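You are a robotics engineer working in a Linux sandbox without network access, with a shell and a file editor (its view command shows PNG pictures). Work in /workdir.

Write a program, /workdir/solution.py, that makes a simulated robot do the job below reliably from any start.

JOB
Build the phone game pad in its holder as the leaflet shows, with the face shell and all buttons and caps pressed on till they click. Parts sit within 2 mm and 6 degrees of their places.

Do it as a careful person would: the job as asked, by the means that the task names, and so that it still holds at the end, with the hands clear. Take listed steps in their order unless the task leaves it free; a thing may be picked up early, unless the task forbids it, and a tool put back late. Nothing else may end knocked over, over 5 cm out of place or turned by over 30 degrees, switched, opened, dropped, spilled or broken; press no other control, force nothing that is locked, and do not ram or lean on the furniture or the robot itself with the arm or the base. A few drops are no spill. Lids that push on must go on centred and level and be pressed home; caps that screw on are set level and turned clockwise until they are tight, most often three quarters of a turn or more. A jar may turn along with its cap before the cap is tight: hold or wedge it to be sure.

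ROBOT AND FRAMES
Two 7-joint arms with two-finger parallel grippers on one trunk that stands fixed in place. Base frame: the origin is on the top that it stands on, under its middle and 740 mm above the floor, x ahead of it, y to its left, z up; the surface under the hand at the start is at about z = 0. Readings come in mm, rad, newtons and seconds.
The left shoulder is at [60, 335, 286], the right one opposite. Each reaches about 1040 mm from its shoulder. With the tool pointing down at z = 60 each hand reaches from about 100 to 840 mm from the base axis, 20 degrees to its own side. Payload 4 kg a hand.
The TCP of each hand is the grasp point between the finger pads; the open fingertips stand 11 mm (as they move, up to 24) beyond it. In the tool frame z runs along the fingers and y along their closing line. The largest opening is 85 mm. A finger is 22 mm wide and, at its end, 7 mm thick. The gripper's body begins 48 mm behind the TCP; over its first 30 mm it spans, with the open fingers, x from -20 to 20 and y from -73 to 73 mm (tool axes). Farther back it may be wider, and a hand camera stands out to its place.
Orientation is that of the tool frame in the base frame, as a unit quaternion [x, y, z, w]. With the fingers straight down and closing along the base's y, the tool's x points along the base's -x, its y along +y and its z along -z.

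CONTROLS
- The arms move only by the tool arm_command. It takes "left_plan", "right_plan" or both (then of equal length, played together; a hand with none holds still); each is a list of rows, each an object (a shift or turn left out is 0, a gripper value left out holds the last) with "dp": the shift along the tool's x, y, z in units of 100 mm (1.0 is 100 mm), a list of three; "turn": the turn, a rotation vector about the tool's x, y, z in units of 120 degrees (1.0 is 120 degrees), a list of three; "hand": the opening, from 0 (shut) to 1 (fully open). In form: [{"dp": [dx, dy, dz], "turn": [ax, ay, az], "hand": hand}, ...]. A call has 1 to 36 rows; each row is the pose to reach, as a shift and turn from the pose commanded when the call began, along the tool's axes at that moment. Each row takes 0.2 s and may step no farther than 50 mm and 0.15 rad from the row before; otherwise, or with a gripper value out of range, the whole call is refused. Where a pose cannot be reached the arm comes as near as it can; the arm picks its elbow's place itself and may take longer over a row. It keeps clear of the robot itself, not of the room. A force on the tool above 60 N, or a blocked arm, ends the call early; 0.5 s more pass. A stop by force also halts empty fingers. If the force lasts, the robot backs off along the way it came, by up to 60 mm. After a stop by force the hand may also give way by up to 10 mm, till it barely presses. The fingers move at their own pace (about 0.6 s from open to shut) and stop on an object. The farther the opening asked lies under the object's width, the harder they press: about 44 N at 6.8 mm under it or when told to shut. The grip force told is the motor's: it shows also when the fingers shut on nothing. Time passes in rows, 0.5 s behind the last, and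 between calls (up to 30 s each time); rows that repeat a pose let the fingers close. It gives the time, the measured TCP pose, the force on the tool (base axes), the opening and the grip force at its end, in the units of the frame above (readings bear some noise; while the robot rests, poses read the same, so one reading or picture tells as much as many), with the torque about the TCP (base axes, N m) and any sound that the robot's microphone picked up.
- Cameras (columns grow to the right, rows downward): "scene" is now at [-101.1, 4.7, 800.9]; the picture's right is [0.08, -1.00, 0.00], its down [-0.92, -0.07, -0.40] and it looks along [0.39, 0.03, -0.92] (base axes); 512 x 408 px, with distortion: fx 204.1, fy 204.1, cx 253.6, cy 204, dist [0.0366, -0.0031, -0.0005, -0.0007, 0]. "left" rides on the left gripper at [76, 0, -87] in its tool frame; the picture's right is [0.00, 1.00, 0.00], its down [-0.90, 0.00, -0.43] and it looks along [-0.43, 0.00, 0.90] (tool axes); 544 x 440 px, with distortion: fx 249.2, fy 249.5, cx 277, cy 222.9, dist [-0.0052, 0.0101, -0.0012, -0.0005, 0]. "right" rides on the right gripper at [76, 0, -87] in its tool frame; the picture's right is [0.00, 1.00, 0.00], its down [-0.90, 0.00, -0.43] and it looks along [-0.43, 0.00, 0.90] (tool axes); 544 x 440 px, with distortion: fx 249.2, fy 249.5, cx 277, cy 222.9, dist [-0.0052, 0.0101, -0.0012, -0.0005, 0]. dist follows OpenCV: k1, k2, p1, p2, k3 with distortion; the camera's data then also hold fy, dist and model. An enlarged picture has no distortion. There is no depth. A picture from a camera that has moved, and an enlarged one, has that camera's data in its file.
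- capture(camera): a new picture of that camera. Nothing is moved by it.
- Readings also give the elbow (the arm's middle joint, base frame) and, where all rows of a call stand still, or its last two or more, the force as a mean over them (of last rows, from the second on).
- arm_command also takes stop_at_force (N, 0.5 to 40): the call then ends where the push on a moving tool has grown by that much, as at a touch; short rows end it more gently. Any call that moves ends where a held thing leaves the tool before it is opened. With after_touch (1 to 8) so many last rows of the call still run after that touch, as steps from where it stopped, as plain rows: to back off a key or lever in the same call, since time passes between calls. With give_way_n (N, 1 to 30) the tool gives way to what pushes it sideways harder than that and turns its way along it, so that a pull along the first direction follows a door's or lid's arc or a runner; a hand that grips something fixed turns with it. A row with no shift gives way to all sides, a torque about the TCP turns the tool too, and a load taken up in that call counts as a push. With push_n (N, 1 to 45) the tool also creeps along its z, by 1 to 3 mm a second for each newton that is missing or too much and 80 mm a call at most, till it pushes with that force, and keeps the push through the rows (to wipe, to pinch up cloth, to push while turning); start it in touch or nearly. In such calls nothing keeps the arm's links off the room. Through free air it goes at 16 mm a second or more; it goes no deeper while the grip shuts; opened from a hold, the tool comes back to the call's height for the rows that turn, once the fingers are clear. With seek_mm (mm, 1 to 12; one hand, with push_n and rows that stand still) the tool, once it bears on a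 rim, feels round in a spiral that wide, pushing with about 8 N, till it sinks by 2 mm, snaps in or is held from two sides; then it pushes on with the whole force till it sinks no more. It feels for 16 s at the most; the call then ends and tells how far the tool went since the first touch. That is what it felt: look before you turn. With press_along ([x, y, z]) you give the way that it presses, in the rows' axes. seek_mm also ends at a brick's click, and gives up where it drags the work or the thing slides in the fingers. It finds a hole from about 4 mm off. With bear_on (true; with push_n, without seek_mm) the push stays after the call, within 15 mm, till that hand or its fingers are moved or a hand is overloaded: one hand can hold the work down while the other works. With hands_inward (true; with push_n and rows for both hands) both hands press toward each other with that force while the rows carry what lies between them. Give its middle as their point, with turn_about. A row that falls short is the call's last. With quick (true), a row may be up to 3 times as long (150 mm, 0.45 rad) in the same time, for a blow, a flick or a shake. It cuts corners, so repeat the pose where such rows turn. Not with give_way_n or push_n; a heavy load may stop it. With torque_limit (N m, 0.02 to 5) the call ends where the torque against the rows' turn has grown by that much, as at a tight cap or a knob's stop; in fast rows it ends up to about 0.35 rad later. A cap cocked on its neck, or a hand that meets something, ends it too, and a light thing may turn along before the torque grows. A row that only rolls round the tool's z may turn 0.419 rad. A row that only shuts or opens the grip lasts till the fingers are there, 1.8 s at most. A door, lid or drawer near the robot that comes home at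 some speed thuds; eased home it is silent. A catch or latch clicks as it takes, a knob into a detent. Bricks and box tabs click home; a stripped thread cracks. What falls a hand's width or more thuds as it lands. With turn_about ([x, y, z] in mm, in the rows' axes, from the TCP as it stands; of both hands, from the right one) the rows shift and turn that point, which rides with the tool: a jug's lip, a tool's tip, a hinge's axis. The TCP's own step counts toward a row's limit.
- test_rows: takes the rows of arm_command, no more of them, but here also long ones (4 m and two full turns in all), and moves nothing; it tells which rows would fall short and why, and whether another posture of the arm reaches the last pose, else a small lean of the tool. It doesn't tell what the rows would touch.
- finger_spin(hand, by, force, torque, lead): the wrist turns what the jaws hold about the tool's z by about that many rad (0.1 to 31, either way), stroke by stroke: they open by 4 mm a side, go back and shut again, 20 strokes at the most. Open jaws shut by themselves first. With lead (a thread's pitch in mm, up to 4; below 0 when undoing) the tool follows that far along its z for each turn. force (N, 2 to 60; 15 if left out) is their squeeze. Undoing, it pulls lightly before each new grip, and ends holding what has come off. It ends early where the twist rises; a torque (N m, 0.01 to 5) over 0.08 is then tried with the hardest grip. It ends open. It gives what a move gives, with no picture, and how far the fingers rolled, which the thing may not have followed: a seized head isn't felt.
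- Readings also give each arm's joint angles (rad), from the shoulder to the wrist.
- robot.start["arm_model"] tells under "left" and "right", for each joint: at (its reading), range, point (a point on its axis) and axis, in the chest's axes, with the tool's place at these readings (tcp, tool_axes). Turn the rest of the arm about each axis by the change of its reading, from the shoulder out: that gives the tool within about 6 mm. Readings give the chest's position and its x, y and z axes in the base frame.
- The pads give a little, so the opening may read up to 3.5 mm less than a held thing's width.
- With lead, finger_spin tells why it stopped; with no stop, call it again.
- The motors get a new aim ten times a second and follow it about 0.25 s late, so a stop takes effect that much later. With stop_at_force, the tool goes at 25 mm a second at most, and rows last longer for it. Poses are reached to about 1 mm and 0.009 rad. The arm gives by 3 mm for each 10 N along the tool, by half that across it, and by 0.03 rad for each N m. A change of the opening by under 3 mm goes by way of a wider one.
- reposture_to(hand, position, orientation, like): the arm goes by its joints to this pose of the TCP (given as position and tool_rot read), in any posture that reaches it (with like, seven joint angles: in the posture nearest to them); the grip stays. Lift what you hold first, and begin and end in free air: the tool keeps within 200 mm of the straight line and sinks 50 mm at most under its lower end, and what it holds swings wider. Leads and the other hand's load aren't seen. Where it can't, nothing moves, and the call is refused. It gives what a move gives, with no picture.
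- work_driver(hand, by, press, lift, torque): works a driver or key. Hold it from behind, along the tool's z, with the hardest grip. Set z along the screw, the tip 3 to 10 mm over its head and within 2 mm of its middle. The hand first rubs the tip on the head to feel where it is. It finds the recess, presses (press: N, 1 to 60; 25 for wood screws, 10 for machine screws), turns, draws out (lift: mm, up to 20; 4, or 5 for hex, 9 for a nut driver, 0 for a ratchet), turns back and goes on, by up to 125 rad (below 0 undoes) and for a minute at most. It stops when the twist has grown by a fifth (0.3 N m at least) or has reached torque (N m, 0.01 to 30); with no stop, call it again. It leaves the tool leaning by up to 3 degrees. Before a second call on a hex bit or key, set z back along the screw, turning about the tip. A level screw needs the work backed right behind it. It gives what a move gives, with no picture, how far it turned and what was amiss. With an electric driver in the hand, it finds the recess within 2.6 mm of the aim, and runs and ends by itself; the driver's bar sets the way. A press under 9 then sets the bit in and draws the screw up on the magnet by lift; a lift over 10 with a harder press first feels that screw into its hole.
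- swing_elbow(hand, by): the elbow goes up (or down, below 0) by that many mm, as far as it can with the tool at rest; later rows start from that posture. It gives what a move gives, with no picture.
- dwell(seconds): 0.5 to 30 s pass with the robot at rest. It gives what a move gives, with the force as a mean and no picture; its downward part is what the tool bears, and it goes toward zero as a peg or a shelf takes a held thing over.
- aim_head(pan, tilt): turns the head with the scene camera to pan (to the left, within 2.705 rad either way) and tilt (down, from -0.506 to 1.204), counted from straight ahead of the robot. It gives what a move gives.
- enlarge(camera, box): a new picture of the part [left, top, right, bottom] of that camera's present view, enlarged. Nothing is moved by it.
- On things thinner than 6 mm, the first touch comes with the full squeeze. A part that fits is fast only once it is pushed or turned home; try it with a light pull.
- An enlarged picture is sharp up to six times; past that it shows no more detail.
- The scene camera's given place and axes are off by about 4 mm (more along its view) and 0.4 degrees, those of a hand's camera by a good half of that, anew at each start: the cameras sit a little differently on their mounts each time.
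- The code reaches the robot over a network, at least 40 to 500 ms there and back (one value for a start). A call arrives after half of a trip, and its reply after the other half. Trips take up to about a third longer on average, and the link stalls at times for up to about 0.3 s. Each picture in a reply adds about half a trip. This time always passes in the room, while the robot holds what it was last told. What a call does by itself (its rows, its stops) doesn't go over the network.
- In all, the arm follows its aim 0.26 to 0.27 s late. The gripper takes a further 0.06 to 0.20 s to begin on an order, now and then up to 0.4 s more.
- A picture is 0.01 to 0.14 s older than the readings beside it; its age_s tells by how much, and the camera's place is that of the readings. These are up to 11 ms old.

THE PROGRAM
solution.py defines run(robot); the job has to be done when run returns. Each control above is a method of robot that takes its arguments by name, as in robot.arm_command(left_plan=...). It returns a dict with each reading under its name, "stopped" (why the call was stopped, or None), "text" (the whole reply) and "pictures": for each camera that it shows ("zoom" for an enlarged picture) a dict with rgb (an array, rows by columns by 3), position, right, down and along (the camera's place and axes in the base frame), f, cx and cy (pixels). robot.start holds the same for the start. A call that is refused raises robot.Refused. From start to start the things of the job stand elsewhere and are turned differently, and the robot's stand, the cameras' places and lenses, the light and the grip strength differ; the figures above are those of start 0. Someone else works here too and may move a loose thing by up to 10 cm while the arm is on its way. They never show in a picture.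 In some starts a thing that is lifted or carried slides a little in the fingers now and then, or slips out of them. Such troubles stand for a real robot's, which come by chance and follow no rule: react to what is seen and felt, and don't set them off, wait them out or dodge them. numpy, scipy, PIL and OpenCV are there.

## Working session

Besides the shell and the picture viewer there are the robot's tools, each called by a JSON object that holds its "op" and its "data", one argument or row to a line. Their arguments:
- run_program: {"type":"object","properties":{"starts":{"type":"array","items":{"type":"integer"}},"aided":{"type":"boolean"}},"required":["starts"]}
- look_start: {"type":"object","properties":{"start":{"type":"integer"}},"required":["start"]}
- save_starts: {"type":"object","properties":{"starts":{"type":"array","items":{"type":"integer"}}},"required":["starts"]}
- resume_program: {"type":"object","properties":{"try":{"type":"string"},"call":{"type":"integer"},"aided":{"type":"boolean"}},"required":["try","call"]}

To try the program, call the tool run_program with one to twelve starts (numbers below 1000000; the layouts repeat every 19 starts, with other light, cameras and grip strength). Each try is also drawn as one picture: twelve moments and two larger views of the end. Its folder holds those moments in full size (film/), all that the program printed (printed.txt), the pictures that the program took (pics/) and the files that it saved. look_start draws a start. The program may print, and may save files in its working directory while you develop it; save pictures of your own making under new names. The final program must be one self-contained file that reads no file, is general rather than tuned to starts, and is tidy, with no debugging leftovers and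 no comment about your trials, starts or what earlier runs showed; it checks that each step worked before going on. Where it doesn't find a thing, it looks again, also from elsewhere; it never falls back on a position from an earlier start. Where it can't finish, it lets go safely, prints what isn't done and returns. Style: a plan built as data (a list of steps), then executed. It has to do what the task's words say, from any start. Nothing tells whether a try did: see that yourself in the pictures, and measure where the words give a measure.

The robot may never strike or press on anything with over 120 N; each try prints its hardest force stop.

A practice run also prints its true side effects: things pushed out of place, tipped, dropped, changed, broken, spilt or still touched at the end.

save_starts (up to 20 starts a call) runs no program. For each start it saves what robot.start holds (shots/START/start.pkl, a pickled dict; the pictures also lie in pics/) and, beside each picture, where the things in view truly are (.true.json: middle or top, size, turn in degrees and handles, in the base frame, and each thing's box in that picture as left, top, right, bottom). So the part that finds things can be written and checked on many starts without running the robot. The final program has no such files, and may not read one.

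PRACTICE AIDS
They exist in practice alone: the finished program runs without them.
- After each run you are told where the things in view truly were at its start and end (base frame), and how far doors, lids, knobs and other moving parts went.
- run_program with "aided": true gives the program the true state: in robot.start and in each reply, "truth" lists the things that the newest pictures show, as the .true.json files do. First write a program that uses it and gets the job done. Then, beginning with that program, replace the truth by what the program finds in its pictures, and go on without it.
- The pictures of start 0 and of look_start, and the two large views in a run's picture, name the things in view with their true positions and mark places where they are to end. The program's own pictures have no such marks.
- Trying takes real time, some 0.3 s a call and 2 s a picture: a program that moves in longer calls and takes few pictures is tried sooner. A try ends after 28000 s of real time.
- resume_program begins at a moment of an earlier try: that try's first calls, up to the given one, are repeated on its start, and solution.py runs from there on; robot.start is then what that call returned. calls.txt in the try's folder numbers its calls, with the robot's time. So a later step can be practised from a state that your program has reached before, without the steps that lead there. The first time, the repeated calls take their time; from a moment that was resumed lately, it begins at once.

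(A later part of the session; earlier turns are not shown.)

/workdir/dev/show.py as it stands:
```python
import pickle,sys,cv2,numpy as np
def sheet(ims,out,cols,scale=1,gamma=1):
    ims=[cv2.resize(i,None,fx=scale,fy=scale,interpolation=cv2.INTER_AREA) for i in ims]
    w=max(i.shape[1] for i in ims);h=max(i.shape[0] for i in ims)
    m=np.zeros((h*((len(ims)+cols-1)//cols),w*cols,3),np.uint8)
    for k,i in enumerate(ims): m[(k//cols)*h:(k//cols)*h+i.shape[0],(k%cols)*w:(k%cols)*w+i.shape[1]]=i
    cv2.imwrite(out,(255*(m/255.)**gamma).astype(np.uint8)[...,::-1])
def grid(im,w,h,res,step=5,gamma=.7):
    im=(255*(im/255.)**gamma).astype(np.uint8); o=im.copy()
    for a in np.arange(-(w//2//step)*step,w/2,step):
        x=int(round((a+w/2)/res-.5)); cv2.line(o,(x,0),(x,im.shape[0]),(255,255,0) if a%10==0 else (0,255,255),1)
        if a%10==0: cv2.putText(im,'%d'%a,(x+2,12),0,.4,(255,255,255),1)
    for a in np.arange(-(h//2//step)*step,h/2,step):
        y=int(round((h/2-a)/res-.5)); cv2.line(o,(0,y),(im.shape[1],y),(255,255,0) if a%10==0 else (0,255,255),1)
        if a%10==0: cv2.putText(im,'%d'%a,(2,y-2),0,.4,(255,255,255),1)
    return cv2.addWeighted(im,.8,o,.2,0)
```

```bash
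cd /workdir && cat src/f_plan.py src/z_dev.py tmp/exp_slip.py
```

```text
# ---------------------------------------------------------------- finding ways

HOVER = 65.0
LIMB = 58.0
LEAN = np.radians(71)

# A way to take a part: the arm, the tool's pose in the part's frame, the part's width between the
# fingers and the opening on the way to it. The turn says which of the part's like poses is meant.
Grip = namedtuple('Grip', 'arm hold width opening turn')


def hold_at(turn, shift, tip, width, tilt=0.0):
    """The tool's pose in a part's frame, with the lowest fingertip at this height and the hand leaning by tilt."""
    corner = np.sign(tilt) * pose(x=1)[:3, 3]
    leaning = pose(*2 * corner) @ lean(tilt) @ pose(*-11 * corner)
    return pose(z=tip, yaw=turn) @ pose(x=shift) @ leaning @ pose(z=fingertip(width)) @ DOWN


def setting(thing, hold, most=LEAN):
    """How a held thing is to meet the mat: as nearly upright as the hand can lean."""
    if not thing.astray:
        return np.eye(4)
    up = inv(hold)[:3, 2]
    needed = wrap(np.arctan2(up[0], -up[2]) - 0.7 * PI) + 0.7 * PI
    lie = lean(-np.clip(needed, -0.6, most) if needed < 1.3 * PI else 0) @ DOWN @ inv(hold)
    return pose(*-carry(lie, thing.shape.middle)[:2], -carry(lie, thing.shape.points)[:, 2].min()) @ lie


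def off_table(tool, width):
    """The tool's pose, raised if need be so that the fingertips are clear of the table."""
    return pose(z=max(0, 0.4 - carry(tool, hand_model(round(width)).fingers)[:, 2].min())) @ tool


def stray_holds(thing, frame, held, width):
    """The holds, each with a cost, with the fingers closing along a frame's y and pressing a thing into the held pose.

    A good hold has both pads well on the thing, and sets it down upright without letting it fall.
    """
    shape = thing.shape
    across = carry(inv(frame) @ held, shape.points)[:, 1]
    sides = [carry(inv(frame) @ thing.place, shape.points[y > y.max() - 0.15]) for y in (across, -across)]
    sides = [np.linspace((side.min(0) + side.max(0)) / 2, side, 8).reshape(-1, 3) for side in sides]
    (back, _, bottom), (front, _, top) = np.vstack(sides).min(0), np.vstack(sides).max(0)
    shifts = np.linspace(-45, 45, 7) if shape.large else np.arange(back - 10, front + 18, 2.5)
    for tilt, shift, tip in product((0, 0.1, 0.2, -0.3, 0.33, -0.6, 0.6), shifts, np.arange(top - 1.8, bottom - 5, -1.7)):
        tool = off_table(frame @ hold_at(0, shift, tip, width, tilt), width)
        pads = [carry(inv(tool) @ frame, side) for side in sides]
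        depth = min(np.minimum(11 - np.abs(pad[:, 0]), fingertip(width) - pad[:, 2]).max() for pad in pads)
        if depth > 1:
            hold = inv(held) @ tool
            lie = setting(thing, hold)
            fall, askew = (off_table(lie @ hold, width) - lie @ hold)[2, 3], tilt_of(lie)
            topples = askew + 5 * (askew > 1.4) if shape.height < shape.radius / 2 else min(7, 35 * askew ** 2)
            yield topples + 0.35 * fall + 0.8 * max(0, 5 - depth) + 1.5 * abs(tilt) + 0.03 * abs(shift), hold


def drawn_back(tool, by=HOVER):
    return tool @ pose(z=-by)


def above(tool):
    """The pose from which the tool comes down to set a thing on the mat."""
    return pose(z=25) @ drawn_back(tool, 30)


def like_turns(shape):
    return np.arange(0, 2 * PI - 0.01, shape.period or PI / 12)


class Planner:
    """Works out grips, viewpoints and routes that keep the arms clear of everything known."""

    def __init__(self, rig, table):
        self.rig, self.table = rig, table

    def obstacles(self, arm, but=None):
        """The solids on the table, the other arm where it waits, and the arm's own foot."""
        other = self.rig.other(arm)
        return self.table.solids(but) + other.solids(other.parked) + arm.solids(arm.parked)[:1]

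    @staticmethod
    def hand_room(tool, width, solids, enough=6.0):
        """The fingers' distance from the solids; the rest of the hand has to keep farther off."""
        hand = hand_model(round(width))
        body = carry(tool, hand.body)
        return min(clearance(carry(tool, hand.fingers), solids, enough),
                   clearance(body, solids, enough + 4) - 4, body[:, 2].min() - 4)

    def arm_room(self, arm, joints, solids):
        """The links' distance from the solids."""
        _, ends = arm.bones(joints)
        axis = np.linspace(ends[1:-1], ends[2:], 12).reshape(-1, 3)
        return clearance(axis, solids[:-1], LIMB + 30) - LIMB

    def reaches(self, arm, tools, solids):
        """The arm's posture at the first of these poses, if it can take them all; else None."""
        postures = []
        for tool in tools:
            postures.append(arm.posture(tool))
            if postures[-1] is None or self.arm_room(arm, postures[-1], solids) < 0:
                return None
        return postures[0] if np.ptp(postures, axis=0).max() < 1.2 else None

    def approach_room(self, tool, width, opening, solids):
        """The room that the hand has on its way down to a grip and while it shuts."""
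        room = self.hand_room(tool, width, solids)
        for back in (0, 8, 30, HOVER):
            if room > 0:
                room = min(room, self.hand_room(drawn_back(tool, back), opening, solids))
        return room

    def seat_holds(self, step):
        """The holds with which the fingers fit in at a step's seat, each with a cost."""
        shape, table = step.shape, self.table
        seat = table.seat(step) @ pose(z=step.let_go)
        solids = HOLDER.solids + [s.at(place) for done, place in table.built.items() for s in done.shape.solids]
        (turn, width), holds = shape.spans[0], []
        shifts = (0, -14, 14) if shape.large else (0, -3, 3, -6, 6)
        for extra, shift in product({*like_turns(shape).round(4), round(PI, 4)}, shifts):
            hold = hold_at(turn + extra, shift, shape.tip, width)
            room = min(clearance(carry(seat @ hold, hand_model(round(w)).fingers), solids, 2.5) for w in (width, width + 3))
            if room > 0.7:
                holds.append((abs(shift) / max(shifts) - room, hold))
        return sorted(holds, key=lambda h: h[0])

    def direct_grip(self, thing, step, banned):
        """The best grip with which one arm can both take the thing and put it in its seat."""
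        shape, width, options = thing.shape, thing.shape.spans[0][1], []
        for arm in self.rig.arms:
            solids = self.obstacles(arm, thing)
            seat = arm.holder @ self.table.seat(step) @ pose(z=step.let_go)
            for cost, hold in self.seat_holds(step):
                there = self.reaches(arm, [drawn_back(seat @ hold, 40), seat @ hold], solids[:len(self.table.tall)] + solids[-1:])
                for turn in like_turns(shape) if there is not None else ():
                    tool = thing.place @ pose(yaw=turn) @ hold
                    roll = -arm.outward * wrap(yaw_of(tool) - arm.bearing(tool[:, 3]))
                    effort = abs(roll - there[6]) + 0.5 * abs(roll - arm.joints[6]) + 0.3 * abs(roll)
                    reach = norm(tool[:2, 3] - arm.base) + norm(seat[:2, 3] - arm.base)
                    idle = np.abs(arm.joints - arm.parked).max() < 0.05
                    options.append((2 * cost + 0.5 * effort + reach / 400 + 1.5 * idle, arm, hold, turn, solids))
        return self.first_fit(thing, [(c, Grip(a, h, width, 0, t), s) for c, a, h, t, s in options], banned)

    def any_grip(self, thing, banned):
        """The best grip with which an arm can lift the thing at all, with the hand leaning if need be."""
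        shape, options = thing.shape, []
        tip = shape.tip if thing.place[2, 3] > 5 or shape is BOARD else 1.5
        shifts = (0, -20, 20, -40, 40) if shape.large else (0, -6, 6)
        for arm in self.rig.arms:
            solids = self.obstacles(arm, thing)
            for k, (turn, width) in enumerate(shape.spans if shape.period else shape.spans[:1]):
                for extra, shift, tilt in product({*like_turns(shape).round(4), round(PI, 4)}, shifts,
                                                  np.radians([0, -15, 15, -25, 25, -35, 35, -42, 42, -50, 50])):
                    cost = k + abs(shift) / max(shifts) + 6 * abs(tilt) + norm(thing.place[:2, 3] - arm.base) / 400
                    options.append((cost, Grip(arm, hold_at(turn + extra, shift, tip, width, tilt), width, 0, 0.0), solids))
        return self.first_fit(thing, options, banned)

    def stray_grip(self, thing, banned):
        """A grip across a level axis of a thing that lies anyhow, if possible one that can stand it up again.

        The thing's pose is made to agree with the way in which the shut fingers will hold it.
        """
        shape, middle, ways = thing.shape, carry(thing.place, thing.shape.middle), []
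        for (turn, width), extra in product(shape.spans if shape.period else shape.spans[:1],
                                            {*like_turns(shape).round(4), round(PI, 4)}):
            (x, y, slope), up = (thing.place @ pose(yaw=turn + extra))[:3, 1:3].T
            for roll in {0, np.arcsin(slope) * (abs(slope) > 0.14)} if abs(slope) < 0.6 else ():
                frame = pose(*middle, np.arctan2(-x, y)) @ twist([0, 0, 0, roll, 0, 0])
                tipped = np.arctan2(up @ frame[:3, 0], up @ frame[:3, 2])
                held = frame @ lean(tipped) @ pose(yaw=-turn - extra) @ pose(*-shape.middle)
                ways.append((6 * abs(slope) - abs(roll) + 4 * (-2.7 < tipped < -0.5) + width / 50, frame, held, width))
        obstacles = {arm: self.obstacles(arm, thing) for arm in self.rig.arms}
        for _, frame, held, width in sorted(ways, key=lambda w: w[0]):
            options = [(cost + norm(middle[:2] - arm.base) / 400, Grip(arm, hold, width, 0, 0.0), solids)
                       for cost, hold in stray_holds(thing, frame, held, width) for arm, solids in obstacles.items()]
            grip = self.first_fit(Thing(shape, held), options, banned)
            if grip:
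                thing.place = held
                return grip
        return None

    def first_fit(self, thing, options, banned):
        """The cheapest of the options that has room, given as cost, grip and obstacles; or None."""
        best = (np.inf, None)
        for cost, grip, solids in sorted(options, key=lambda o: o[0]):
            if cost >= best[0]:
                break
            tool = self.tool_at(thing, grip)
            if not grip.arm.may_reach(tool) or any(a is grip.arm and np.abs(t - tool)[:3, :3].max() < 0.2
                                                    and apart(t, tool) < 10 for a, t in banned):
                continue
            for spare, extra in ((10, 0), (5, 1.5)):
                room = self.approach_room(tool, grip.width, grip.width + spare, solids)
                total = cost + extra + max(0, 4 - room)
                if room > 1 and total < best[0] and self.reaches(grip.arm, [drawn_back(tool), tool], solids) is not None:
                    best = (total, grip._replace(opening=grip.width + spare))
        return best[1]

    @staticmethod
    def tool_at(thing, grip):
        """The tool's pose for a grip."""
        return off_table(thing.place @ pose(yaw=grip.turn) @ grip.hold, grip.width)

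    def free_place(self, thing, grip, step, most=LEAN):
        """A pose on the mat to set a held thing down at, from where it can be taken to its seat."""
        arm, table, shape, lie = grip.arm, self.table, thing.shape, setting(thing, grip.hold, most)
        lie = pose(yaw=-yaw_of(lie @ grip.hold)) @ lie
        free = table.mat & ~table.unseen & ~footprints(table.solids(thing), 0)
        room = 2 * cv2.distanceTransform(np.uint8(free), cv2.DIST_L2, 3)
        seat = table.holder @ table.seat(step)
        finishers = [a for a in self.rig.arms if 250 < norm(seat[:2, 3] - a.base) < 700] or self.rig.arms
        solids, options = self.obstacles(arm, thing), []
        for i, j in np.argwhere(room[::8, ::8] > shape.radius + 16) * 8:
            spot = np.array([CELL_X[i, j], CELL_Y[i, j]])
            if norm(spot) > 190 and any(280 < norm(spot - a.base) < 650 for a in finishers):
                cost = norm(spot - seat[:2, 3]) + 0.5 * norm(spot - arm.tool[:2, 3]) - 5 * min(room[i, j] - shape.radius, 50)
                best = arm.bearing(spot) if thing.astray else yaw_of(arm.tool)
                options += [(cost + (40 + 110 * thing.astray) * abs(yaw), pose(*spot, 0, best + yaw) @ lie)
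                            for yaw in np.arange(-5, 7) * PI / 6]
        for _, place in sorted(options, key=lambda o: o[0]):
            tool = off_table(place @ grip.hold, grip.width)
            if (arm.may_reach(tool) and self.approach_room(tool, grip.width, grip.width + 8, solids) > 4.5
                    and self.reaches(arm, [above(tool), tool], solids) is not None):
                return place
        if thing.astray and most > 0.5:
            return self.free_place(thing, grip, step, most - 0.4)
        raise Trouble('there is no free place for the %s' % shape.name)

    def viewpoint(self, arm, point, height, yaws, aside=0.0, slants=(0.25, 0.0, 0.5)):
        """A pose of the tool, at about this height, from which its camera sees the point; or None."""
        solids = self.obstacles(arm)
        for z, slant, yaw in product((height, height + 70, height + 140), slants, yaws):
            tool = pose(*point[:2], z, yaw) @ pose(slant * (z + 87) - 76, aside) @ DOWN
            if self.hand_room(tool, WIDEST, solids, 20) < 15:
                continue
            joints = self.reaches(arm, [tool], solids)
            if joints is not None:
                sight = arm.sight(tool)
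                sight.blockers += self.table.tall + solids[len(self.table.solids()):] + arm.solids(joints)[1:3]
                if sight.shows(np.array([point])).all():
                    return tool
        return None

    def route(self, arm, target, load=None, but=None):
        """The postures by which the arm gets to a pose, with the points of a load in the tool's frame."""
        start, goal = arm.joints, arm.posture(target)
        if goal is None:
            raise Refusal('the %s arm cannot get there' % arm.side)
        solids, width = self.obstacles(arm, but), arm.width

        def room(joints):
            tool = arm.forward(joints)[0]
            points = carry(tool, hand_model(round(width)).fingers[::7] if load is None else load)
            return min(self.hand_room(tool, width, solids, 15), self.arm_room(arm, joints, solids) + 10,
                       clearance(points, solids, 15), points[:, 2].min() - 5)

        @lru_cache(None)
        def clear(i, j):
            a, b = stations[i], stations[j]
            count = int(np.abs(b - a)[:6].max() / 0.04 + abs(b - a)[6] / 0.2) + 3
            least = min(room(a), room(b), 13) - 2
            return all(room(q) > least for q in np.linspace(a, b, count)[1:-1])

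        stations = [start, goal]
        if clear(0, 1):
            return [goal]
        stations += [q for q in self.waypoints(arm, target, goal) if q is not None and room(q) > 10]
        lengths = norm(np.array(stations)[:, None, :6] - np.array(stations)[:, :6])
        ways = [(0, i, j, 1) for i, j in product(range(2, len(stations)), repeat=2)]
        ways.sort(key=lambda w: lengths[w[:-1], w[1:]].sum() + 0.4 * (w[1] != w[2]))
        for _, i, j, _ in ways[:4000]:
            if clear(0, i) and clear(j, 1) and clear(i, j):
                return [stations[k] for k in dict.fromkeys((i, j, 1))]
        raise Refusal('the %s arm finds no way there' % arm.side)

    @staticmethod
    def waypoints(arm, target, goal):
        """Postures round both ends of a move, and on arcs between them."""
        for end, dx, dy, dz in product((arm.tool, target), (-90, 0, 60), (-70, 0, 70), (0, 70)):
            yield arm.posture(pose(dx, dy, dz) @ end)
        level = max(arm.tool[2, 3], target[2, 3])
        for radius, z in product((270, 350, 450, 580), (level, level + 50, level + 130, 400)):
            joints = arm.posture(pose(arm.base[0] + radius, arm.base[1], z) @ DOWN)
            for share in (0, 0.5, 1) if joints is not None else ():
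                first, *_, last = arm.joints + share * (goal - arm.joints)
                yield np.r_[first, joints[1:6], last]

    def waiting_posture(self, arm):
        """A posture high up and as far out to the arm's own side as the walls allow."""
        for bearing in arm.outward * np.radians([60, 45, 30, 15]):
            tool = pose(*arm.base, 330, bearing) @ pose(x=290) @ DOWN
            if self.hand_room(tool, WIDEST, self.table.tall, 30) > 25:
                return arm.posture(tool)
        return arm.parked




def run(robot):
    import sys, pickle, traceback
    sys.path.insert(0, '/workdir/dev')
    import state
    try:
        if robot.start['clock'] > 0:
            worker, first = state.load(globals(), robot)
            KEYS.update(robot.start)
            worker.rig.readings.update(robot.start)
        else:
            worker, first = Worker(Rig(robot)), 0
            worker.set_up()
        if 'experiment' in globals() and experiment(worker, first):
            return
        try:
            worker.work()
        except (Trouble, Overdue) as e:
            print('STOPPED', e)
        worker.finish()
        print('DONE', worker.rig.readings['clock'], [s.shape.name for s in worker.table.pending()])
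    except Exception:
        print('CRASH', traceback.format_exc()[-1500:])
    finally:
        pickle.dump(RECORD, open('record.pkl', 'wb'))
        print('.' * 3000)


def experiment(w, first):
    """Lets go of some parts on purpose, so that the recovery can be tried."""
    import os
    n = int(os.getcwd().split('start')[-1])
    rng = np.random.default_rng(n)
    chosen = set(range(n % 4, 20, 4))
    pick, candidates = Worker.pick, Scout.candidates
    def dropping(self, thing, grip):
        pick(self, thing, grip)
        step = self.table.pending()[0]
        k = PLAN.index(step)
        if k not in chosen or thing.shape is not step.shape:
            return
        chosen.remove(k)
        grip = self.held[1]; arm = grip.arm
        phase = rng.choice(['lift', 'mid', 'seat'], p=[0.35, 0.35, 0.3])
        seat = drawn_back(arm.holder @ self.table.seat(step) @ grip.hold, 40)
        target = {'lift': arm.tool, 'mid': between(arm.tool, seat, rng.uniform(0.3, 0.8)), 'seat': pose(*rng.uniform(-15, 15, 2)) @ seat}[phase]
        a = rng.uniform(0, 6.28); amount = 0.1 if thing.shape.large else 0.4
        try:
            self.travel(arm, target @ twist([0, 0, 0, amount * np.cos(a), amount * np.sin(a), 0]))
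        except Refusal:
            phase = 'lift*'
        print('=== DROP', k, thing.shape.name, phase, self.rig.readings['clock'])
        arm.open_to(grip.width + 14)
        raise Slip('dropped on purpose')
    def with_truth(self, shape, point, reach):
        found = candidates(self, shape, point, reach)
        arm = max(self.rig.arms, key=lambda a: np.abs(a.joints - a.parked).max())
        name = 'play button' if shape in (TEAL, PURPLE, YELLOW, PINK) else shape.name
        truth = [t for t in self.rig.readings.get('truth', []) if name in t['name']]
        if found and truth:
            t = min(truth, key=lambda t: norm(np.array(t['centre']) - carry(found[0][0], shape.middle)))
            log('   truth', t['centre'], 'tilt', t.get('tilt'))
        return found
    Worker.pick, Scout.candidates = dropping, with_truth
```

```bash
cd /workdir && sed -n 1,270p src/g_work.py
```

```text
# ---------------------------------------------------------------- looking round

class Scout:
    """Moves the arms about and finds out where things are."""

    def __init__(self, rig):
        self.rig = rig
        self.table = self.planner = None
        self.lens = None              # the head camera's view
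        self.head = np.eye(4)         # the correction of its place
        self.held = None              # the thing in a hand, with its grip

    def travel(self, arm, target):
        """Takes the tool to a pose by a clear route, with the other arm out of the way."""
        self.park(self.rig.other(arm))
        self.drive(arm, target)

    def drive(self, arm, target):
        thing, load = None, None
        if self.held and self.held[1].arm is arm:
            thing, grip = self.held
            load = carry(inv(grip.hold), thing.shape.body.corners)
        route = self.planner.route(arm, target, load, thing)
        for joints in route[:-1]:
            arm.swing(joints, arm.forward(joints)[0])
        if np.abs(route[-1] - arm.joints).max() > 0.01:
            arm.swing(route[-1], target)

    def park(self, arm):
        if np.abs(arm.joints - arm.parked).max() > 0.05:
            self.drive(arm, arm.forward(arm.parked)[0])

    def head_pictures(self):
        """The table in enlarged pictures of the head camera."""
        self.rig.call('aim_head', pan=0.0, tilt=1.1)
        self.lens = View(self.rig.call('capture', camera='scene')['pictures']['scene'])
        cells = [spots(rounded(290, 335, 0, x, y), 0) for x in (620, 350, 80) for y in range(-660, 661, 330)]
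        return [self.rig.enlarge('scene', self.lens, cell) for cell in cells]

    def overhead(self, views):
        return Overhead(views, MAST + [s for arm in self.rig.arms for s in arm.solids(arm.joints)])

    def set_up(self):
        """Finds the fixed things, calibrates the cameras on the holder and looks for the parts."""
        for arm in self.rig.arms:
            target = pose(arm.base[0] + 270, arm.base[1], 430) @ DOWN
            arm.parked = arm.posture(target)
            arm.swing(arm.parked, target)
        pictures = self.head_pictures()
        hiding = MAST + [s for arm in self.rig.arms for s in arm.solids(arm.joints)]
        self.table = Table(Overhead([View(p) for p in pictures], hiding))
        close = self.rig.enlarge('scene', self.lens, carry(self.table.holder, spots(rounded(230, 140), 12)))
        self.planner = Planner(self.rig, self.table)
        for arm in self.rig.arms:
            arm.parked = self.planner.waiting_posture(arm)
        for arm in self.rig.arms[::-1]:
            if not (self.calibrate(arm, 0.0) or self.calibrate(arm, 0.3)):
                raise Trouble('the %s camera does not show the holder well' % arm.side)
        holder = self.rig.arms[0].holder
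        self.head, _, shares = calibrate([View(close)], HOLDER, holder, np.zeros(6), 4.5)
        log('head', untwist(self.head) * [1, 1, 1, 1e3, 1e3, 1e3], shares)  #D
        views = [View(p, self.head) for p in pictures]
        self.table = self.planner.table = Table(Overhead(views, hiding))
        self.table.holder = holder
        self.table.find_parts(Overhead(views, hiding))
        log('missing', [s.name for s in self.table.missing()])  #D
        self.explore(list(self.table.missing()))
        for t in self.table.loose:  #D
            log(t.shape.name, t.place[:3, 3].round(), np.degrees(yaw_of(t.place)).round())  #D

    def calibrate(self, arm, turn):
        """Finds how the hand's camera sits on its mount, and where this arm has the holder; tells whether it has."""
        holder, views, tools = self.table.holder, [], []
        bearing = arm.bearing(holder[:, 3]) + turn
        for roll, height, aside in ((-2.3, 190, 50), (-1.4, 90, -20), (-0.5, 170, -50), (0.5, 90, 20), (1.4, 150, 60),
                                    (2.3, 110, -40)):
            yaws = bearing + roll + np.array([0, 0.3, -0.3, 0.6, -0.6])
            tool = self.planner.viewpoint(arm, holder[:3, 3] + [0, 0, 12], height, yaws, aside)
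            if tool is not None:
                self.travel(arm, tool)
                views.append(arm.look(carry(holder, spots(rounded(215, 125), 12))))
                tools.append(arm.tool)
        if len(views) < 3:
            return False
        slope = np.vstack([np.c_[tool[:3, :3], np.eye(3, 2)] for tool in tools])
        gaps = np.concatenate([(tool - view.told)[:3, 3] for tool, view in zip(tools, views)])
        arm.offset = pose(*np.linalg.lstsq(slope, gaps, rcond=None)[0][3:])
        for view in views:
            view.camera = view.told = arm.offset @ view.told
        arm.correction, arm.holder, shares = calibrate(views, HOLDER, holder, (20, 20, 0, 0, 0, 0.1))
        log(arm.side, 'calibrated', arm.offset[:2, 3], untwist(arm.correction) * [1, 1, 1, 1e3, 1e3, 1e3], arm.holder[:2, 3], np.degrees(yaw_of(arm.holder)), shares)  #D
        if shares.min() < 0.45:
            return False
        mounts = [inv(tool) @ view.told @ arm.correction for tool, view in zip(tools, views)]
        arm.mount = mounts[0] @ twist(np.mean([untwist(inv(mounts[0]) @ m) for m in mounts], 0))
        around = carry(arm.holder, rim(rounded(240, 150), 0, gap=5)[:, :3])
        arm.mat = np.median(tints_of(np.hstack([view.sample(view.project(around)[None], view.rgb) for view in views])[0]), 0)
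        self.table.holder = arm.holder
        return True

    def look_round(self, point):
        """Looks for missing parts round a point of the table, with a hand's camera."""
        for arm in sorted(self.rig.arms, key=lambda a: norm(point[:2] - a.base)):
            bearing = arm.bearing(point)
            tool = self.planner.viewpoint(arm, point, 190, bearing + np.array([0, 0.8, -0.8, 1.6, -1.6, 2.4, -2.4]))
            if tool is not None and self.visit(arm, tool):
                self.table.find_parts(self.overhead([arm.look(spots(circle(150, *point[:2]), 0))]))
                return

    def visit(self, arm, tool):
        """Goes to a viewpoint; tells whether there was a way."""
        try:
            self.travel(arm, tool)
        except Refusal:
            return False
        return True

    def explore(self, shapes):
        """Looks into the places not yet seen until none of these shapes is missing."""
        table = self.table
        table.unseen &= ~footprints(table.fixed() + [arm.solids(arm.parked)[0] for arm in self.rig.arms], 8)
        for _ in range(12):
            open_cells = ndimage.binary_erosion(table.unseen, iterations=3)
            if not (open_cells.any() and any(table.missing()[shape] for shape in shapes)):
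                return
            weight = cv2.GaussianBlur(np.float32(open_cells), (0, 0), 25) * open_cells * (1.2 - CELL_X / AHEAD)
            cell = np.unravel_index(weight.argmax(), weight.shape)
            point = np.array([CELL_X[cell], CELL_Y[cell], 5.0])
            log('explore', point, [s.name for s in table.missing()])  #D
            self.look_round(point)
            table.unseen &= np.hypot(CELL_X - point[0], CELL_Y - point[1]) > 35

    def survey(self):
        """Looks again where the loose parts lie, as far as the head camera shows the table; gives its view."""
        for arm in self.rig.arms:
            self.park(arm)
        view, table = self.overhead([View(p, self.head) for p in self.head_pictures()]), self.table
        before, table.loose = table.loose, [thing for thing in table.loose if thing.astray]
        hidden, table.unseen = ~ndimage.binary_erosion(view.free, iterations=5), table.mat.copy()
        table.find_parts(view)
        for old in before:
            there = [thing for thing in table.loose if old.overlaps(thing)]
            if not there and table.missing()[old.shape] and (hidden & footprints([old.body], 0)).any():
                table.loose.append(old)
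            elif there and there[0].shape is old.shape and apart(there[0].place, old.place) < 5:
                there[0].doubtful = old.doubtful
        log('survey: missing', [s.name for s in table.missing()])  #D
        return view

    def views_round(self, shape, point, reach):
        """Pictures from several sides of the space within reach of a point, each with its odds for the shape."""
        def viewpoints(arm):
            tools = (self.planner.viewpoint(arm, point, point[2] + 45 + 1.3 * reach, yaws, slants=(0.5, 0.35, 0.15))
                     for yaws in arm.bearing(point) + np.add.outer([-2.1, 0, 2.1], [0, 0.4, -0.4, 0.8, -0.8]))
            return arm, [tool for tool in tools if tool is not None]

        arm, tools = max(map(viewpoints, self.rig.arms), key=lambda v: len(v[1]) - norm(point[:2] - v[0].base) / 1000)
        views = []
        for tool in tools:
            if self.visit(arm, tool):
                if arm.width < WIDEST - 5:
                    arm.open_to(WIDEST)
                view = arm.look(np.vstack([spots(circle(reach, *point[:2]), point[2] + z) for z in (-10, 10)]))
                ceiling = 2 - 2 * np.float32(silhouette(view, view.blockers[:4] + self.table.distractions()))
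                view.odds = {tint: np.minimum(odds, ceiling) for tint, odds in odds_of(view, shape, arm.mat, point).items()}
                views.append(view)
        return views

    def candidates(self, shape, point, reach):
        """The poses, the best first and each with its rating, in which a part may lie within reach of a point."""
        views = self.views_round(shape, point, reach)
        if len(views) < 2:
            return []
        points = [*gather(views, shape, point, reach, self.table.fixed(finely=True))] + [point] * shape.large
        found = sorted((attitude(views, shape, p) for p in points), key=lambda f: -f[1])
        for place, rating in found:  #D
            log('candidate', len(RECORD) - len(views), len(views), shape.name, reach, carry(place, shape.middle), 'tilt', np.degrees(tilt_of(place)), 'rating', rating)  #D
        for k in range(len(views) if found else 0):  #D
            RECORD[-1 - k] += (shape.name, found[0][0])  #D
        return found

    def examine(self, shape, point, reach=0):
        """Looks for a part that lies anyhow at a point or within reach of it; gives it, or None."""
        leads = [carry(place, shape.middle) for place, rating in self.candidates(shape, point, reach)
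                 if rating > 0.5] if reach else [point]
        for lead in leads[:2]:
            for place, rating in self.candidates(shape, lead, shape.radius + 14)[:1]:
                if rating > 0.57:
                    return self.table.thing_at(shape, place)
        return None

    def track(self, shape, point, near=False):
        """Looks for a part that has fallen or toppled: at a point, round it, on the holder, then all over the table."""
        def leads():
            if near:
                yield point, 0
            yield point * [1, 1, 0] + [0, 0, 10], 125
            if norm(point[:2] - self.table.holder[:2, 3]) > 20:
                yield self.table.holder[:3, 3] + [0, 0, 25], 110
            for blob in self.survey().blobs(shape, 3):
                yield blob, 30

        self.table.upset.add(shape)
        for lead, reach in leads():
            if not self.table.missing()[shape]:
                return
            thing = self.examine(shape, lead, reach)
            if thing:
                return self.table.loose.append(thing)

    def find(self, shape):
        """The known things of a shape, after looking for them if there are none."""
        for search_more in (lambda: None, lambda: self.explore([shape]), lambda: self.track(shape, self.table.holder[:3, 3]),
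                            lambda: self.explore([shape])):
            search_more()
            things = [t for t in self.table.loose if t.shape is shape]
            if things:
                return things
        raise Trouble('no %s is to be found' % shape.name)

    def inspect(self, arm, thing):
        """Measures a loose thing from close by; tells whether it stands there."""
        shape = thing.shape
        view = arm.look(carry(thing.place, shape.body.corners * [1 + 12 / shape.radius, 1 + 12 / shape.radius, 1]))
        guesses = [pose(*thing.place[:2, 3], z, yaw_of(thing.place)) for z in {0.0, shape.rest}]
        try:
            place, share = max((recognise(view, shape, g, 12, 0.2) for g in guesses), key=lambda f: f[1])
        except Trouble:
            return False
        log('inspect', len(RECORD) - 1, shape.name, place[:3, 3], np.degrees(yaw_of(place)), 'moved', apart(place, thing.place), 'share', share)  #D
        if share > 0.55:
            thing.place = place
        return share > 0.55

    def look_again(self, thing):
        """Looks for a thing that is not where or as it was thought to be."""
        table, point = self.table, thing.place[:3, 3] * [1, 1, 0] + [0, 0, 5]
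        table.loose.remove(thing)
        table.mistaken = table.mistaken[-3:] + [thing]
        self.look_round(point)
        if table.missing()[thing.shape]:
            self.track(thing.shape, point)


# ---------------------------------------------------------------- doing the job

class Worker(Scout):
    """Carries the plan out."""

    def __init__(self, rig):
        super().__init__(rig)
        self.banned = []              # arms with the poses at which their grips have failed
        self.shaken = False           # whether something may have fallen on the pad

    def choose(self, things, step):
        """The thing to take next and the grip; also tells whether that grip serves for the seat."""
        things = sorted(things, key=lambda t: apart(t.place, self.table.holder))
        for thing in things:
            grip = self.planner.direct_grip(thing, step, self.banned)
            if grip:
                return thing, grip, True
        for thing in things:
            grip = self.planner.any_grip(thing, self.banned)
            if grip:
                return thing, grip, False
        self.banned = []
        raise Trouble('no hand can get at the %s' % step.shape.name)

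    def approach(self, thing, grip):
        """Brings the hand over a thing and measures it from there; tells whether the grip still suits."""
```

```bash
cd /workdir && sed -n 271,540p src/g_work.py
```

```text
        hover, before = drawn_back(self.planner.tool_at(thing, grip)), thing.place
        log('grip', grip.arm.side, hover[:3, 3], np.degrees(yaw_of(hover)), 'opening', grip.opening, 'hold', untwist(grip.hold @ DOWN))  #D
        self.travel(grip.arm, hover)
        grip.arm.open_to(min(WIDEST, grip.width + 30) if thing.shape.large else grip.opening)
        if not self.inspect(grip.arm, thing):
            self.look_again(thing)
            return False
        tool, solids = self.planner.tool_at(thing, grip), self.planner.obstacles(grip.arm, thing)
        return (apart(before, thing.place) < 6 and abs(wrap(yaw_of(before) - yaw_of(thing.place))) < 0.3
                and self.planner.approach_room(tool, grip.width, grip.opening, solids) > 0.5)

    def pick(self, thing, grip):
        """Takes a thing that has just been measured, and lifts it."""
        arm, tool, slack = grip.arm, self.planner.tool_at(thing, grip), 1.5 * thing.astray
        self.banned.append((arm, tool))
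        arm.move(drawn_back(tool, 22), width=grip.opening)
        arm.settle(drawn_back(tool, 22))
        touched = arm.feel(tool, 4, 3)
        if not touched and norm((arm.tool - tool)[:3, 3]) > 0.9:
            touched = arm.feel(tool, 4)
        log('at grip', touched, untwist(inv(tool) @ arm.tool) * [1, 1, 1, 57, 57, 57], arm.read('ft_force'))  #D
        if norm((arm.tool - tool)[:3, 3]) > (1.4 + slack if touched else 2.5):
            raise Trouble('something is in the way of the fingers')
        arm.open_to(grip.width - 7)
        log('shut', arm.width, arm.read('finger_force'), untwist(inv(tool) @ arm.tool) * [1, 1, 1, 57, 57, 57])  #D
        if not grip.width - 3.5 < arm.width < grip.width + 1.5 + slack:
            arm.open_to(grip.opening)
            raise Trouble('the fingers did not get the %s' % thing.shape.name)
        shift = untwist(inv(arm.tool) @ thing.place @ pose(yaw=grip.turn) @ grip.hold)
        self.held = thing, grip._replace(hold=grip.hold @ pose(-shift[0], 0, -shift[2]), turn=0.0)
        self.table.loose.remove(thing)
        self.banned.pop()
        arm.move(pose(z=12) @ arm.tool, 6)
        arm.move(drawn_back(tool))

    def slid(self):
        """How far the held thing has shifted in the fingers."""
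        thing, grip = self.held
        place, corners = grip.arm.tool @ inv(grip.hold), thing.shape.body.corners
        view = grip.arm.look(carry(place, corners * 1.3))
        view.camera = grip.arm.tool @ grip.arm.mount
        seen, share = fit([view], thing.shape, place, (1, 1, 0, 0, 0, 0.03), (2, 1.2, 0.8, 0.5, 0.4))
        log('in hand', len(RECORD) - 1, untwist(inv(grip.arm.tool) @ seen @ grip.hold)[[0, 1, 5]] * [1, 1, 57], 'share', share, 'width', grip.arm.width)  #D
        RECORD[-1] = RECORD[-1][:5] + (view.camera,) + RECORD[-1][6:] + (thing.shape.name, place)  #D
        return norm(carry(seen, corners) - carry(place, corners)).max() if share > 0.45 else np.inf

    def let_go(self, spare):
        thing, grip = self.held
        self.held = None
        grip.arm.open_to(grip.width + spare)

    def set_down(self, step):
        """Sets the held thing down on a free part of the mat."""
        thing, grip = self.held
        arm, place = grip.arm, self.planner.free_place(thing, grip, step)
        tool = off_table(place @ grip.hold, grip.width)
        log('set down', place[:3, 3], 'tilt', np.degrees(tilt_of(place)), 'lean', 180 - np.degrees(tilt_of(tool)), 'fall', (tool - place @ grip.hold)[2, 3])  #D
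        self.travel(arm, above(tool))
        arm.move(pose(z=14) @ tool)
        arm.feel(pose(z=-6) @ tool, 2.5, 1.2)
        log('on mat', (arm.tool - tool)[:3, 3], arm.read('ft_force'))  #D
        middle = carry(arm.tool @ inv(grip.hold), thing.shape.middle)
        self.let_go(8)
        self.table.loose.append(Thing(thing.shape, pose(*middle[:2], 0, yaw_of(place)), doubtful=thing.astray))
        arm.move(drawn_back(arm.tool, 10), 5)
        arm.move(above(tool))

    def rescue(self, thing, step):
        """Takes a thing that is astray and stands it on the mat, or turns it toward that."""
        grip = self.planner.stray_grip(thing, self.banned)
        if not grip:
            self.banned = []
            raise Trouble('no hand can get at the fallen %s' % thing.shape.name)
        log('stray grip', grip.arm.side, self.planner.tool_at(thing, grip)[:3, 3], 'width', grip.width, grip.opening, 'lean', 180 - np.degrees(tilt_of(thing.place @ grip.hold)))  #D
        self.travel(grip.arm, drawn_back(self.planner.tool_at(thing, grip)))
        self.pick(thing, grip)
        self.set_down(step)

    def insert(self, step):
        """Puts the held thing in its seat and lets go of it."""
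        def proud():
            return (arm.tool - tool)[2, 3] > step.let_go + max(1.3, 0.25 * step.depth)

        def lean_on():
            arm.move(drawn_back(arm.tool, -2.5), 1)
            log('leant', untwist(inv(tool) @ arm.tool) * [1, 1, 1, 57, 57, 57], arm.read('ft_force'))  #D

        thing, grip = self.held
        arm, seat = grip.arm, self.table.seat(step)
        tool = arm.holder @ seat @ grip.hold
        tool = pose(*getattr(self, 'test', (0, 0))) @ tool  #D
        self.travel(arm, drawn_back(tool, 40))
        if self.slid() > 2:
            raise Trouble('the %s has slid in the fingers' % thing.shape.name)
        deep = thing.shape.tip + fingertip(grip.width) - grip.hold[2, 3]
        arm.settle(drawn_back(tool, step.depth + 4))
        log('over seat', untwist(inv(tool) @ arm.tool) * [1, 1, 1, 57, 57, 57])  #D
        self.rig.sounds = []
        touched = arm.feel(drawn_back(tool, step.let_go + deep if step.let_go else -4), 8, 1.5)
        log('in seat', touched, untwist(inv(tool) @ arm.tool) * [1, 1, 1, 57, 57, 57], arm.read('ft_force'), 'deep', deep)  #D
        for remedy in (lean_on, arm.seek, lean_on):
            if proud():
                remedy()
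        if proud():
            raise Trouble('the %s does not go in' % thing.shape.name)
        if apart(arm.tool, tool) > 0.7 and not step.press:
            arm.aim = arm.tool
            arm.settle(pose(z=(arm.tool - tool)[2, 3]) @ tool, 0.5)
            log('centred', untwist(inv(tool) @ arm.tool) * [1, 1, 1, 57, 57, 57], arm.read('ft_force'))  #D
        self.table.built[step] = seat
        self.let_go(3.5)
        arm.move(drawn_back(arm.tool, 10), 5)
        arm.move(drawn_back(tool, 40))

    def press(self, arm, step):
        """Presses a part with the shut fingers; tells whether it has clicked."""
        def clicked():
            return self.rig.sounds.count('snap') > self.rig.sounds.count('pop')

        top = arm.holder @ self.table.built[step] @ pose(z=step.shape.height + fingertip(0))
        top = pose(*top[:3, 3], yaw_of(arm.tool)) @ DOWN
        arm.open_to(0)
        arm.settle(drawn_back(top, 10), 0.6)
        for force in (step.press, 2 * step.press):
            arm.feel(top @ pose(z=0.4 * force + 2), force, 1)
            log('press', force, untwist(inv(top) @ arm.tool)[:3], arm.read('ft_force'))  #D
            if clicked() or (arm.tool - top)[2, 3] > 4.5:
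                break
        arm.move(drawn_back(top, 40))
        return clicked()

    def sits(self, arm, step):
        """Looks whether a step's part is in its place."""
        shape, place = step.shape, arm.holder @ self.table.built[step]
        view = arm.look(carry(place, shape.body.corners * (1 + 14 / shape.radius)))
        seen, share = fit([view], shape, place, UPRIGHT, (2, 1.2, 0.8, 0.5, 0.4))
        log('placed', len(RECORD) - 1, untwist(inv(place) @ seen)[[0, 1, 5]] * [1, 1, 57], share)  #D
        RECORD[-1] += (shape.name, place)  #D
        good = share > 0.5 and apart(seen, place) < 1.9 and abs(wrap(yaw_of(seen) - yaw_of(place))) < 0.09
        if good and shape.large:
            self.table.built[step] = inv(arm.holder) @ seen
        return good

    def take_back(self, step):
        """Counts a step as not done, and finds out how its part lies."""
        seat = self.table.holder @ self.table.built.pop(step)
        self.track(step.shape, carry(seat, step.shape.middle), near=True)

    def review(self):
        """Looks whether the parts that lie open and loose on the pad are still in their places."""
        for step in list(self.table.built)[::-1]:
            if step.press or step.shape.large:
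                break
            point = (self.table.holder @ self.table.built[step])[:3, 3]
            for arm in sorted(self.rig.arms, key=lambda a: norm(point[:2] - a.base)):
                tool = self.planner.viewpoint(arm, point, 90, arm.bearing(point) + np.array([0, 1, -1]))
                if tool is not None:
                    self.travel(arm, tool)
                    arm.open_to(WIDEST)
                    if not self.sits(arm, step):
                        return self.take_back(step)
                    break
        self.shaken = False

    def fit_in(self, step):
        """Puts the held thing in its seat, presses it on if it has to click, and checks it."""
        arm = self.held[1].arm
        self.insert(step)
        clicked = not step.press or self.press(arm, step)
        arm.open_to(WIDEST if step.shape.large else 40)
        if not (self.sits(arm, step) or step.press) or not clicked:
            print('TAKE BACK', clicked)  #D
            self.take_back(step)

    def advance(self):
        """Does the next thing that brings the plan on."""
        table, pending = self.table, self.table.pending()
        things = self.find(pending[0].shape)
        for thing, step in product(table.loose, pending):
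            if thing.astray and thing.shape is step.shape:
                return self.rescue(thing, step)
        for thing in things:
            if thing.doubtful:
                table.loose.remove(thing)
                seen = self.examine(thing.shape, carry(thing.place, thing.shape.middle))
                return table.loose.append(seen or Thing(thing.shape, thing.place))
        if self.shaken:
            return self.review()
        thing, grip, direct = self.choose(things, pending[0])
        if self.approach(thing, grip):
            self.pick(thing, grip)
            (self.fit_in if direct else self.set_down)(pending[0])

    def recover(self, trouble):
        """Gets the hands free and clear after something went wrong, and finds out how things lie."""
        thing, grip = self.held or (None, None)
        if thing and isinstance(trouble, Slip):
            log('SLIP at', grip.arm.tool[:3, 3], self.rig.readings['clock'])  #D
            self.let_go(10)
        for arm in self.rig.arms:
            if arm.tool[2, 3] < 95:
                arm.move(pose(z=95 - arm.tool[2, 3]) @ arm.tool, 8)
        if self.held:
            self.set_down(next(step for step in self.table.pending() if step.shape is thing.shape))
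        elif thing:
            self.shaken |= apart(grip.arm.tool, self.table.holder) < 130 + thing.shape.radius
            self.track(thing.shape, grip.arm.tool[:3, 3])
        else:
            for stray in [t for t in self.table.loose if t.astray]:
                self.table.loose.remove(stray)
                self.track(stray.shape, carry(stray.place, stray.shape.middle), near=True)
            self.survey()

    def work(self):
        """Does the steps of the plan in their order."""
        tries, trouble = Counter(), None
        while self.table.pending():
            step = self.table.pending()[0]
            self.checkpoint(step, tries)  #D
            tries[step] += 1
            if tries[step] > 25:
                raise trouble or Trouble('the %s does not come to its place' % step.shape.name)
            try:
                if trouble:
                    self.recover(trouble)
                    trouble = None
                self.advance()
            except Trouble as error:
                trouble = error
                print('TROUBLE', error)  #D

    def checkpoint(self, step, tries):  #D
        if not tries[step]:  #D
            import state  #D
            state.save(globals(), self, PLAN.index(step))  #D
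            print('---', PLAN.index(step), step.shape.name, self.rig.readings['clock'], 'call', self.rig.calls)  #D

    def finish(self):
        """Sets down what is still held and takes the hands clear."""
        self.rig.deadline = self.rig.readings['clock'] + 200
        if self.held:
            try:
                self.recover(None)
            except Trouble:
                if self.held:
                    arm = self.held[1].arm
                    arm.feel(pose(z=-arm.tool[2, 3]) @ arm.tool, 3, 5)
                    self.let_go(10)
                    arm.move(drawn_back(arm.tool))
        for arm in self.rig.arms:
            self.park(arm)


def run(robot):
    worker = Worker(Rig(robot))
    for stage in (lambda: (worker.set_up(), worker.work()), worker.finish):
        try:
            stage()
        except (Trouble, Overdue) as trouble:
            print('Stopped:', trouble)
    left = worker.table.pending() if worker.table else PLAN
    print('Not done: ' + ', '.join(step.shape.name for step in left) if left else 'The game pad is built.')
```

```bash
cd /workdir && cat dev/brief.py dev/rec.py && ls runs | tail -14 && ls runs/019_start27 && grep -n "SLIP\|=== DROP\|TROUBLE\|^---\|STOPPED\|DONE" runs/019_start27/printed.txt | cut -c1-140 | head -70
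```

```text
"""brief.py RUN [from-pattern] [n]: condensed log"""
import sys,re,glob
for f in sorted(glob.glob(f'/workdir/runs/{sys.argv[1]}*/printed.txt')):
    L=[l.rstrip() for l in open(f) if not l.startswith('....')]
    out=[];last=None;n=0
    for l in L:
        if l.startswith('---'): s=l.split(); t='|%s@%d'%(s[1],float(s[-3]))
        elif l.startswith('==='): t='DROP-'+l.split()[-2]
        elif l.startswith('TROUBLE'): t='' if 'purpose' in l else '['+l[8:45]+']'
        elif l.startswith('  stray grip'): t='R'
        elif l.startswith('  survey'): t='S'
        elif l.startswith('  explore'): t='x'
        elif l.startswith(('TAKE','STOPPED','CRASH','DONE')): t=l[:32]
        else: continue
        if t==last: n+=1; continue
        if last: out.append(last+('*%d'%n if n>1 else ''))
        last,n=t,1
    out.append(last or '')
    s=re.sub(r'(\|\d+@\d+ )+(\|\d+@\d+)',r'\2',' '.join(out)); s=re.sub(r'(.{8,90}?)\1{2,}',r'(\1)..',s)
    print(f.split('/')[3][4:],s[:int(sys.argv[2]) if len(sys.argv)>2 else 700])
"""rec.py RUN idx... : sheet of recorded views with the expected shape drawn"""
import sys,pickle; sys.path.insert(0,'/workdir/dev')
from core import *
from show import sheet
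SH={s.name:s for s in (LOWER,BOARD,FACE,BATTERY,MOTOR,STICK,RUBBER,CAP,CROSS,BAR,HOME,TEAL,PURPLE,YELLOW,PINK,HOLDER)}
def load(run):
    import glob
    return pickle.load(open(glob.glob(f'/workdir/runs/{run}*/record.pkl')[0],'rb'))
def view_of(r):
    side,tool,width,rgb,told,cam,f,c=r[:8]
    rgb=cv2.imdecode(rgb,1) if rgb.ndim<3 else rgb
    v=View({'rgb':rgb,'right':cam[:3,0],'down':cam[:3,1],'along':cam[:3,2],'position':cam[:3,3],'f':f,'cx':c[0],'cy':c[1]})
    v.told=told; v.blockers=[s.at(tool) for s in hand_model(round(width)).solids]; return v
def draw(im,v,shape,place,col=(255,0,0)):
    p,_=visible_edges(v,shape.tumbled if place[2,2]<.999 else shape,place)
    for u in v.project(carry(place,p)): cv2.circle(im,tuple(np.int32(u*16)),10,col,-1,cv2.LINE_AA,4)
if __name__=='__main__':
    R=load(sys.argv[1]); ims=[]
    raw='-r' in sys.argv
    for k in [int(a) for a in sys.argv[2:] if a[0]!='-']:
        r=R[k]; v=view_of(r); im=(255*(v.rgb/255.)**0.8).astype(np.uint8)
        if len(r)>8 and not raw: draw(im,v,SH[r[8]],r[9])
        cv2.putText(im,str(k),(4,16),0,.6,(255,255,0),2); ims.append(im)
    sheet(ims,'/workdir/tmp/rec.png',3 if len(ims)>4 else 2)
018_start66
018_start73
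019_start27
019_start36
019_start40
019_start43
019_start44
019_start45
019_start50
019_start51
019_start53
019_start58
019_start66
019_start73
calls.txt
film
film.png
pics
printed.txt
record.pkl
solution.py
state0.pkl
state1.pkl
state2.pkl
state3.pkl
state4.pkl
25:--- 0 lower shell 84.7 call 46
35:--- 1 battery 136.6 call 69
45:--- 2 rumble motor 172.7 call 92
64:--- 3 rumble motor 217.2 call 128
71:TROUBLE the part slipped out of the fingers
72:  SLIP at [330.  489.3  92.3] 234.50
86:=== DROP 3 rumble motor mid 323.3
87:TROUBLE dropped on purpose
88:  SLIP at [328.6 257.8  88.7] 324.60
106:--- 4 circuit board 421.6 call 221
114:TROUBLE the part slipped out of the fingers
115:  SLIP at [405.5 316.   94.3] 441.10
128:TROUBLE no hand can get at the fallen circuit board
136:TROUBLE no hand can get at the fallen circuit board
144:TROUBLE no hand can get at the fallen circuit board
152:TROUBLE no hand can get at the fallen circuit board
160:TROUBLE no hand can get at the fallen circuit board
168:TROUBLE no hand can get at the fallen circuit board
176:TROUBLE no hand can get at the fallen circuit board
184:TROUBLE no hand can get at the fallen circuit board
192:TROUBLE no hand can get at the fallen circuit board
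200:TROUBLE no hand can get at the fallen circuit board
208:TROUBLE no hand can get at the fallen circuit board
216:TROUBLE no hand can get at the fallen circuit board
224:TROUBLE no hand can get at the fallen circuit board
232:TROUBLE no hand can get at the fallen circuit board
240:TROUBLE no hand can get at the fallen circuit board
248:TROUBLE no hand can get at the fallen circuit board
256:TROUBLE no hand can get at the fallen circuit board
264:TROUBLE no hand can get at the fallen circuit board
272:TROUBLE no hand can get at the fallen circuit board
280:TROUBLE no hand can get at the fallen circuit board
288:TROUBLE no hand can get at the fallen circuit board
296:TROUBLE no hand can get at the fallen circuit board
304:TROUBLE no hand can get at the fallen circuit board
312:TROUBLE no hand can get at the fallen circuit board
313:STOPPED no hand can get at the fallen circuit board
314:DONE 1444.5 ['circuit board', 'contact rubber', 'contact rubber', 'stick module', 'stick module', 'face shell', 'home button', 'shoulder
```

```bash
cd /workdir && python3 - <<'E'
import glob,re
for f in sorted(glob.glob('runs/01[3-9]_*/printed.txt')):
    L=[l.rstrip() for l in open(f)]
    out=[];step=None;n=0
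    for i,l in enumerate(L):
        if l.startswith('---'): step=l.split()[1]
        if l.startswith('  shut'): n+=1
        if 'slipped out' in l and l.startswith('TROUBLE'):
            nx=[x for x in L[i:i+3] if 'SLIP at' in x]
            sh=[x for x in L[:i] if x.startswith('  shut')][-1].split()
            out.append('s%s pick%d w%s F%s z%s'%(step,n,sh[1],sh[2],nx[0].split(']')[0].split()[-1] if nx else '?'))
        if 'has slid' in l: out.append('slid s%s'%step)
    print(f.split('/')[1],'picks',n,out)
E
```

```text
013_start0 picks 0 []
014_start0 picks 11 []
015_start20 picks 0 []
015_start21 picks 21 ['s17 pick21 w24.90 F19.3 z99.3']
015_start22 picks 21 []
015_start23 picks 22 []
015_start24 picks 25 ['slid s19']
015_start25 picks 25 ['slid s10', 'slid s18', 'slid s18']
016_start20 picks 0 []
016_start21 picks 0 []
016_start22 picks 0 []
016_start23 picks 0 []
016_start24 picks 0 []
016_start25 picks 0 []
017_start20 picks 7 ['slid sNone', 'sNone pick1 w60.00 F19.8 z73.2']
017_start21 picks 6 ['slid sNone', 'sNone pick1 w60.20 F19.1 z93.9']
017_start22 picks 12 []
017_start23 picks 12 []
017_start24 picks 12 []
017_start25 picks 14 ['sNone pick5 w55.00 F21.2 z42.5']
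018_start27 picks 1 ['s0 pick1 w60.00 F13.7 z73.3']
018_start36 picks 1 []
018_start40 picks 1 []
018_start43 picks 5 []
018_start44 picks 1 []
018_start45 picks 2 []
018_start50 picks 4 []
018_start51 picks 5 []
018_start53 picks 2 []
018_start58 picks 3 []
018_start66 picks 3 []
018_start73 picks 1 ['s0 pick1 w60.10 F22.2 z86.3']
019_start27 picks 7 ['s3 pick4 w12.00 F15.2 z92.3', 's4 pick7 w54.80 F13.0 z94.3']
019_start36 picks 7 []
019_start40 picks 13 ['s3 pick7 w12.20 F26.4 z88.7', 's3 pick8 w11.90 F26.3 z49.5', 's4 pick13 w54.90 F38.0 z109.']
019_start43 picks 21 ['s1 pick3 w28.10 F20.7 z85.2']
019_start44 picks 25 ['s1 pick3 w28.20 F20.1 z82.1', 'slid s1', 's1 pick5 w27.60 F19.2 z81.', 's4 pick12 w53.10 F14.1 z110.4', 's4 pick18 w54.50 F17.1 z33.1']
019_start45 picks 40 ['s5 pick13 w32.30 F15.9 z117.9', 's5 pick19 w31.90 F15.4 z79.3', 's14 pick37 w9.90 F18.1 z103.5']
019_start50 picks 4 ['s2 pick3 w12.20 F24.4 z82.2']
019_start51 picks 23 ['s2 pick4 w12.10 F43.4 z81.9', 's6 pick12 w31.50 F28.8 z90.8']
019_start53 picks 29 ['s4 pick5 w11.80 F20.5 z?']
019_start58 picks 14 []
019_start66 picks 3 ['s2 pick3 w11.90 F13.2 z?']
019_start73 picks 3 []
```

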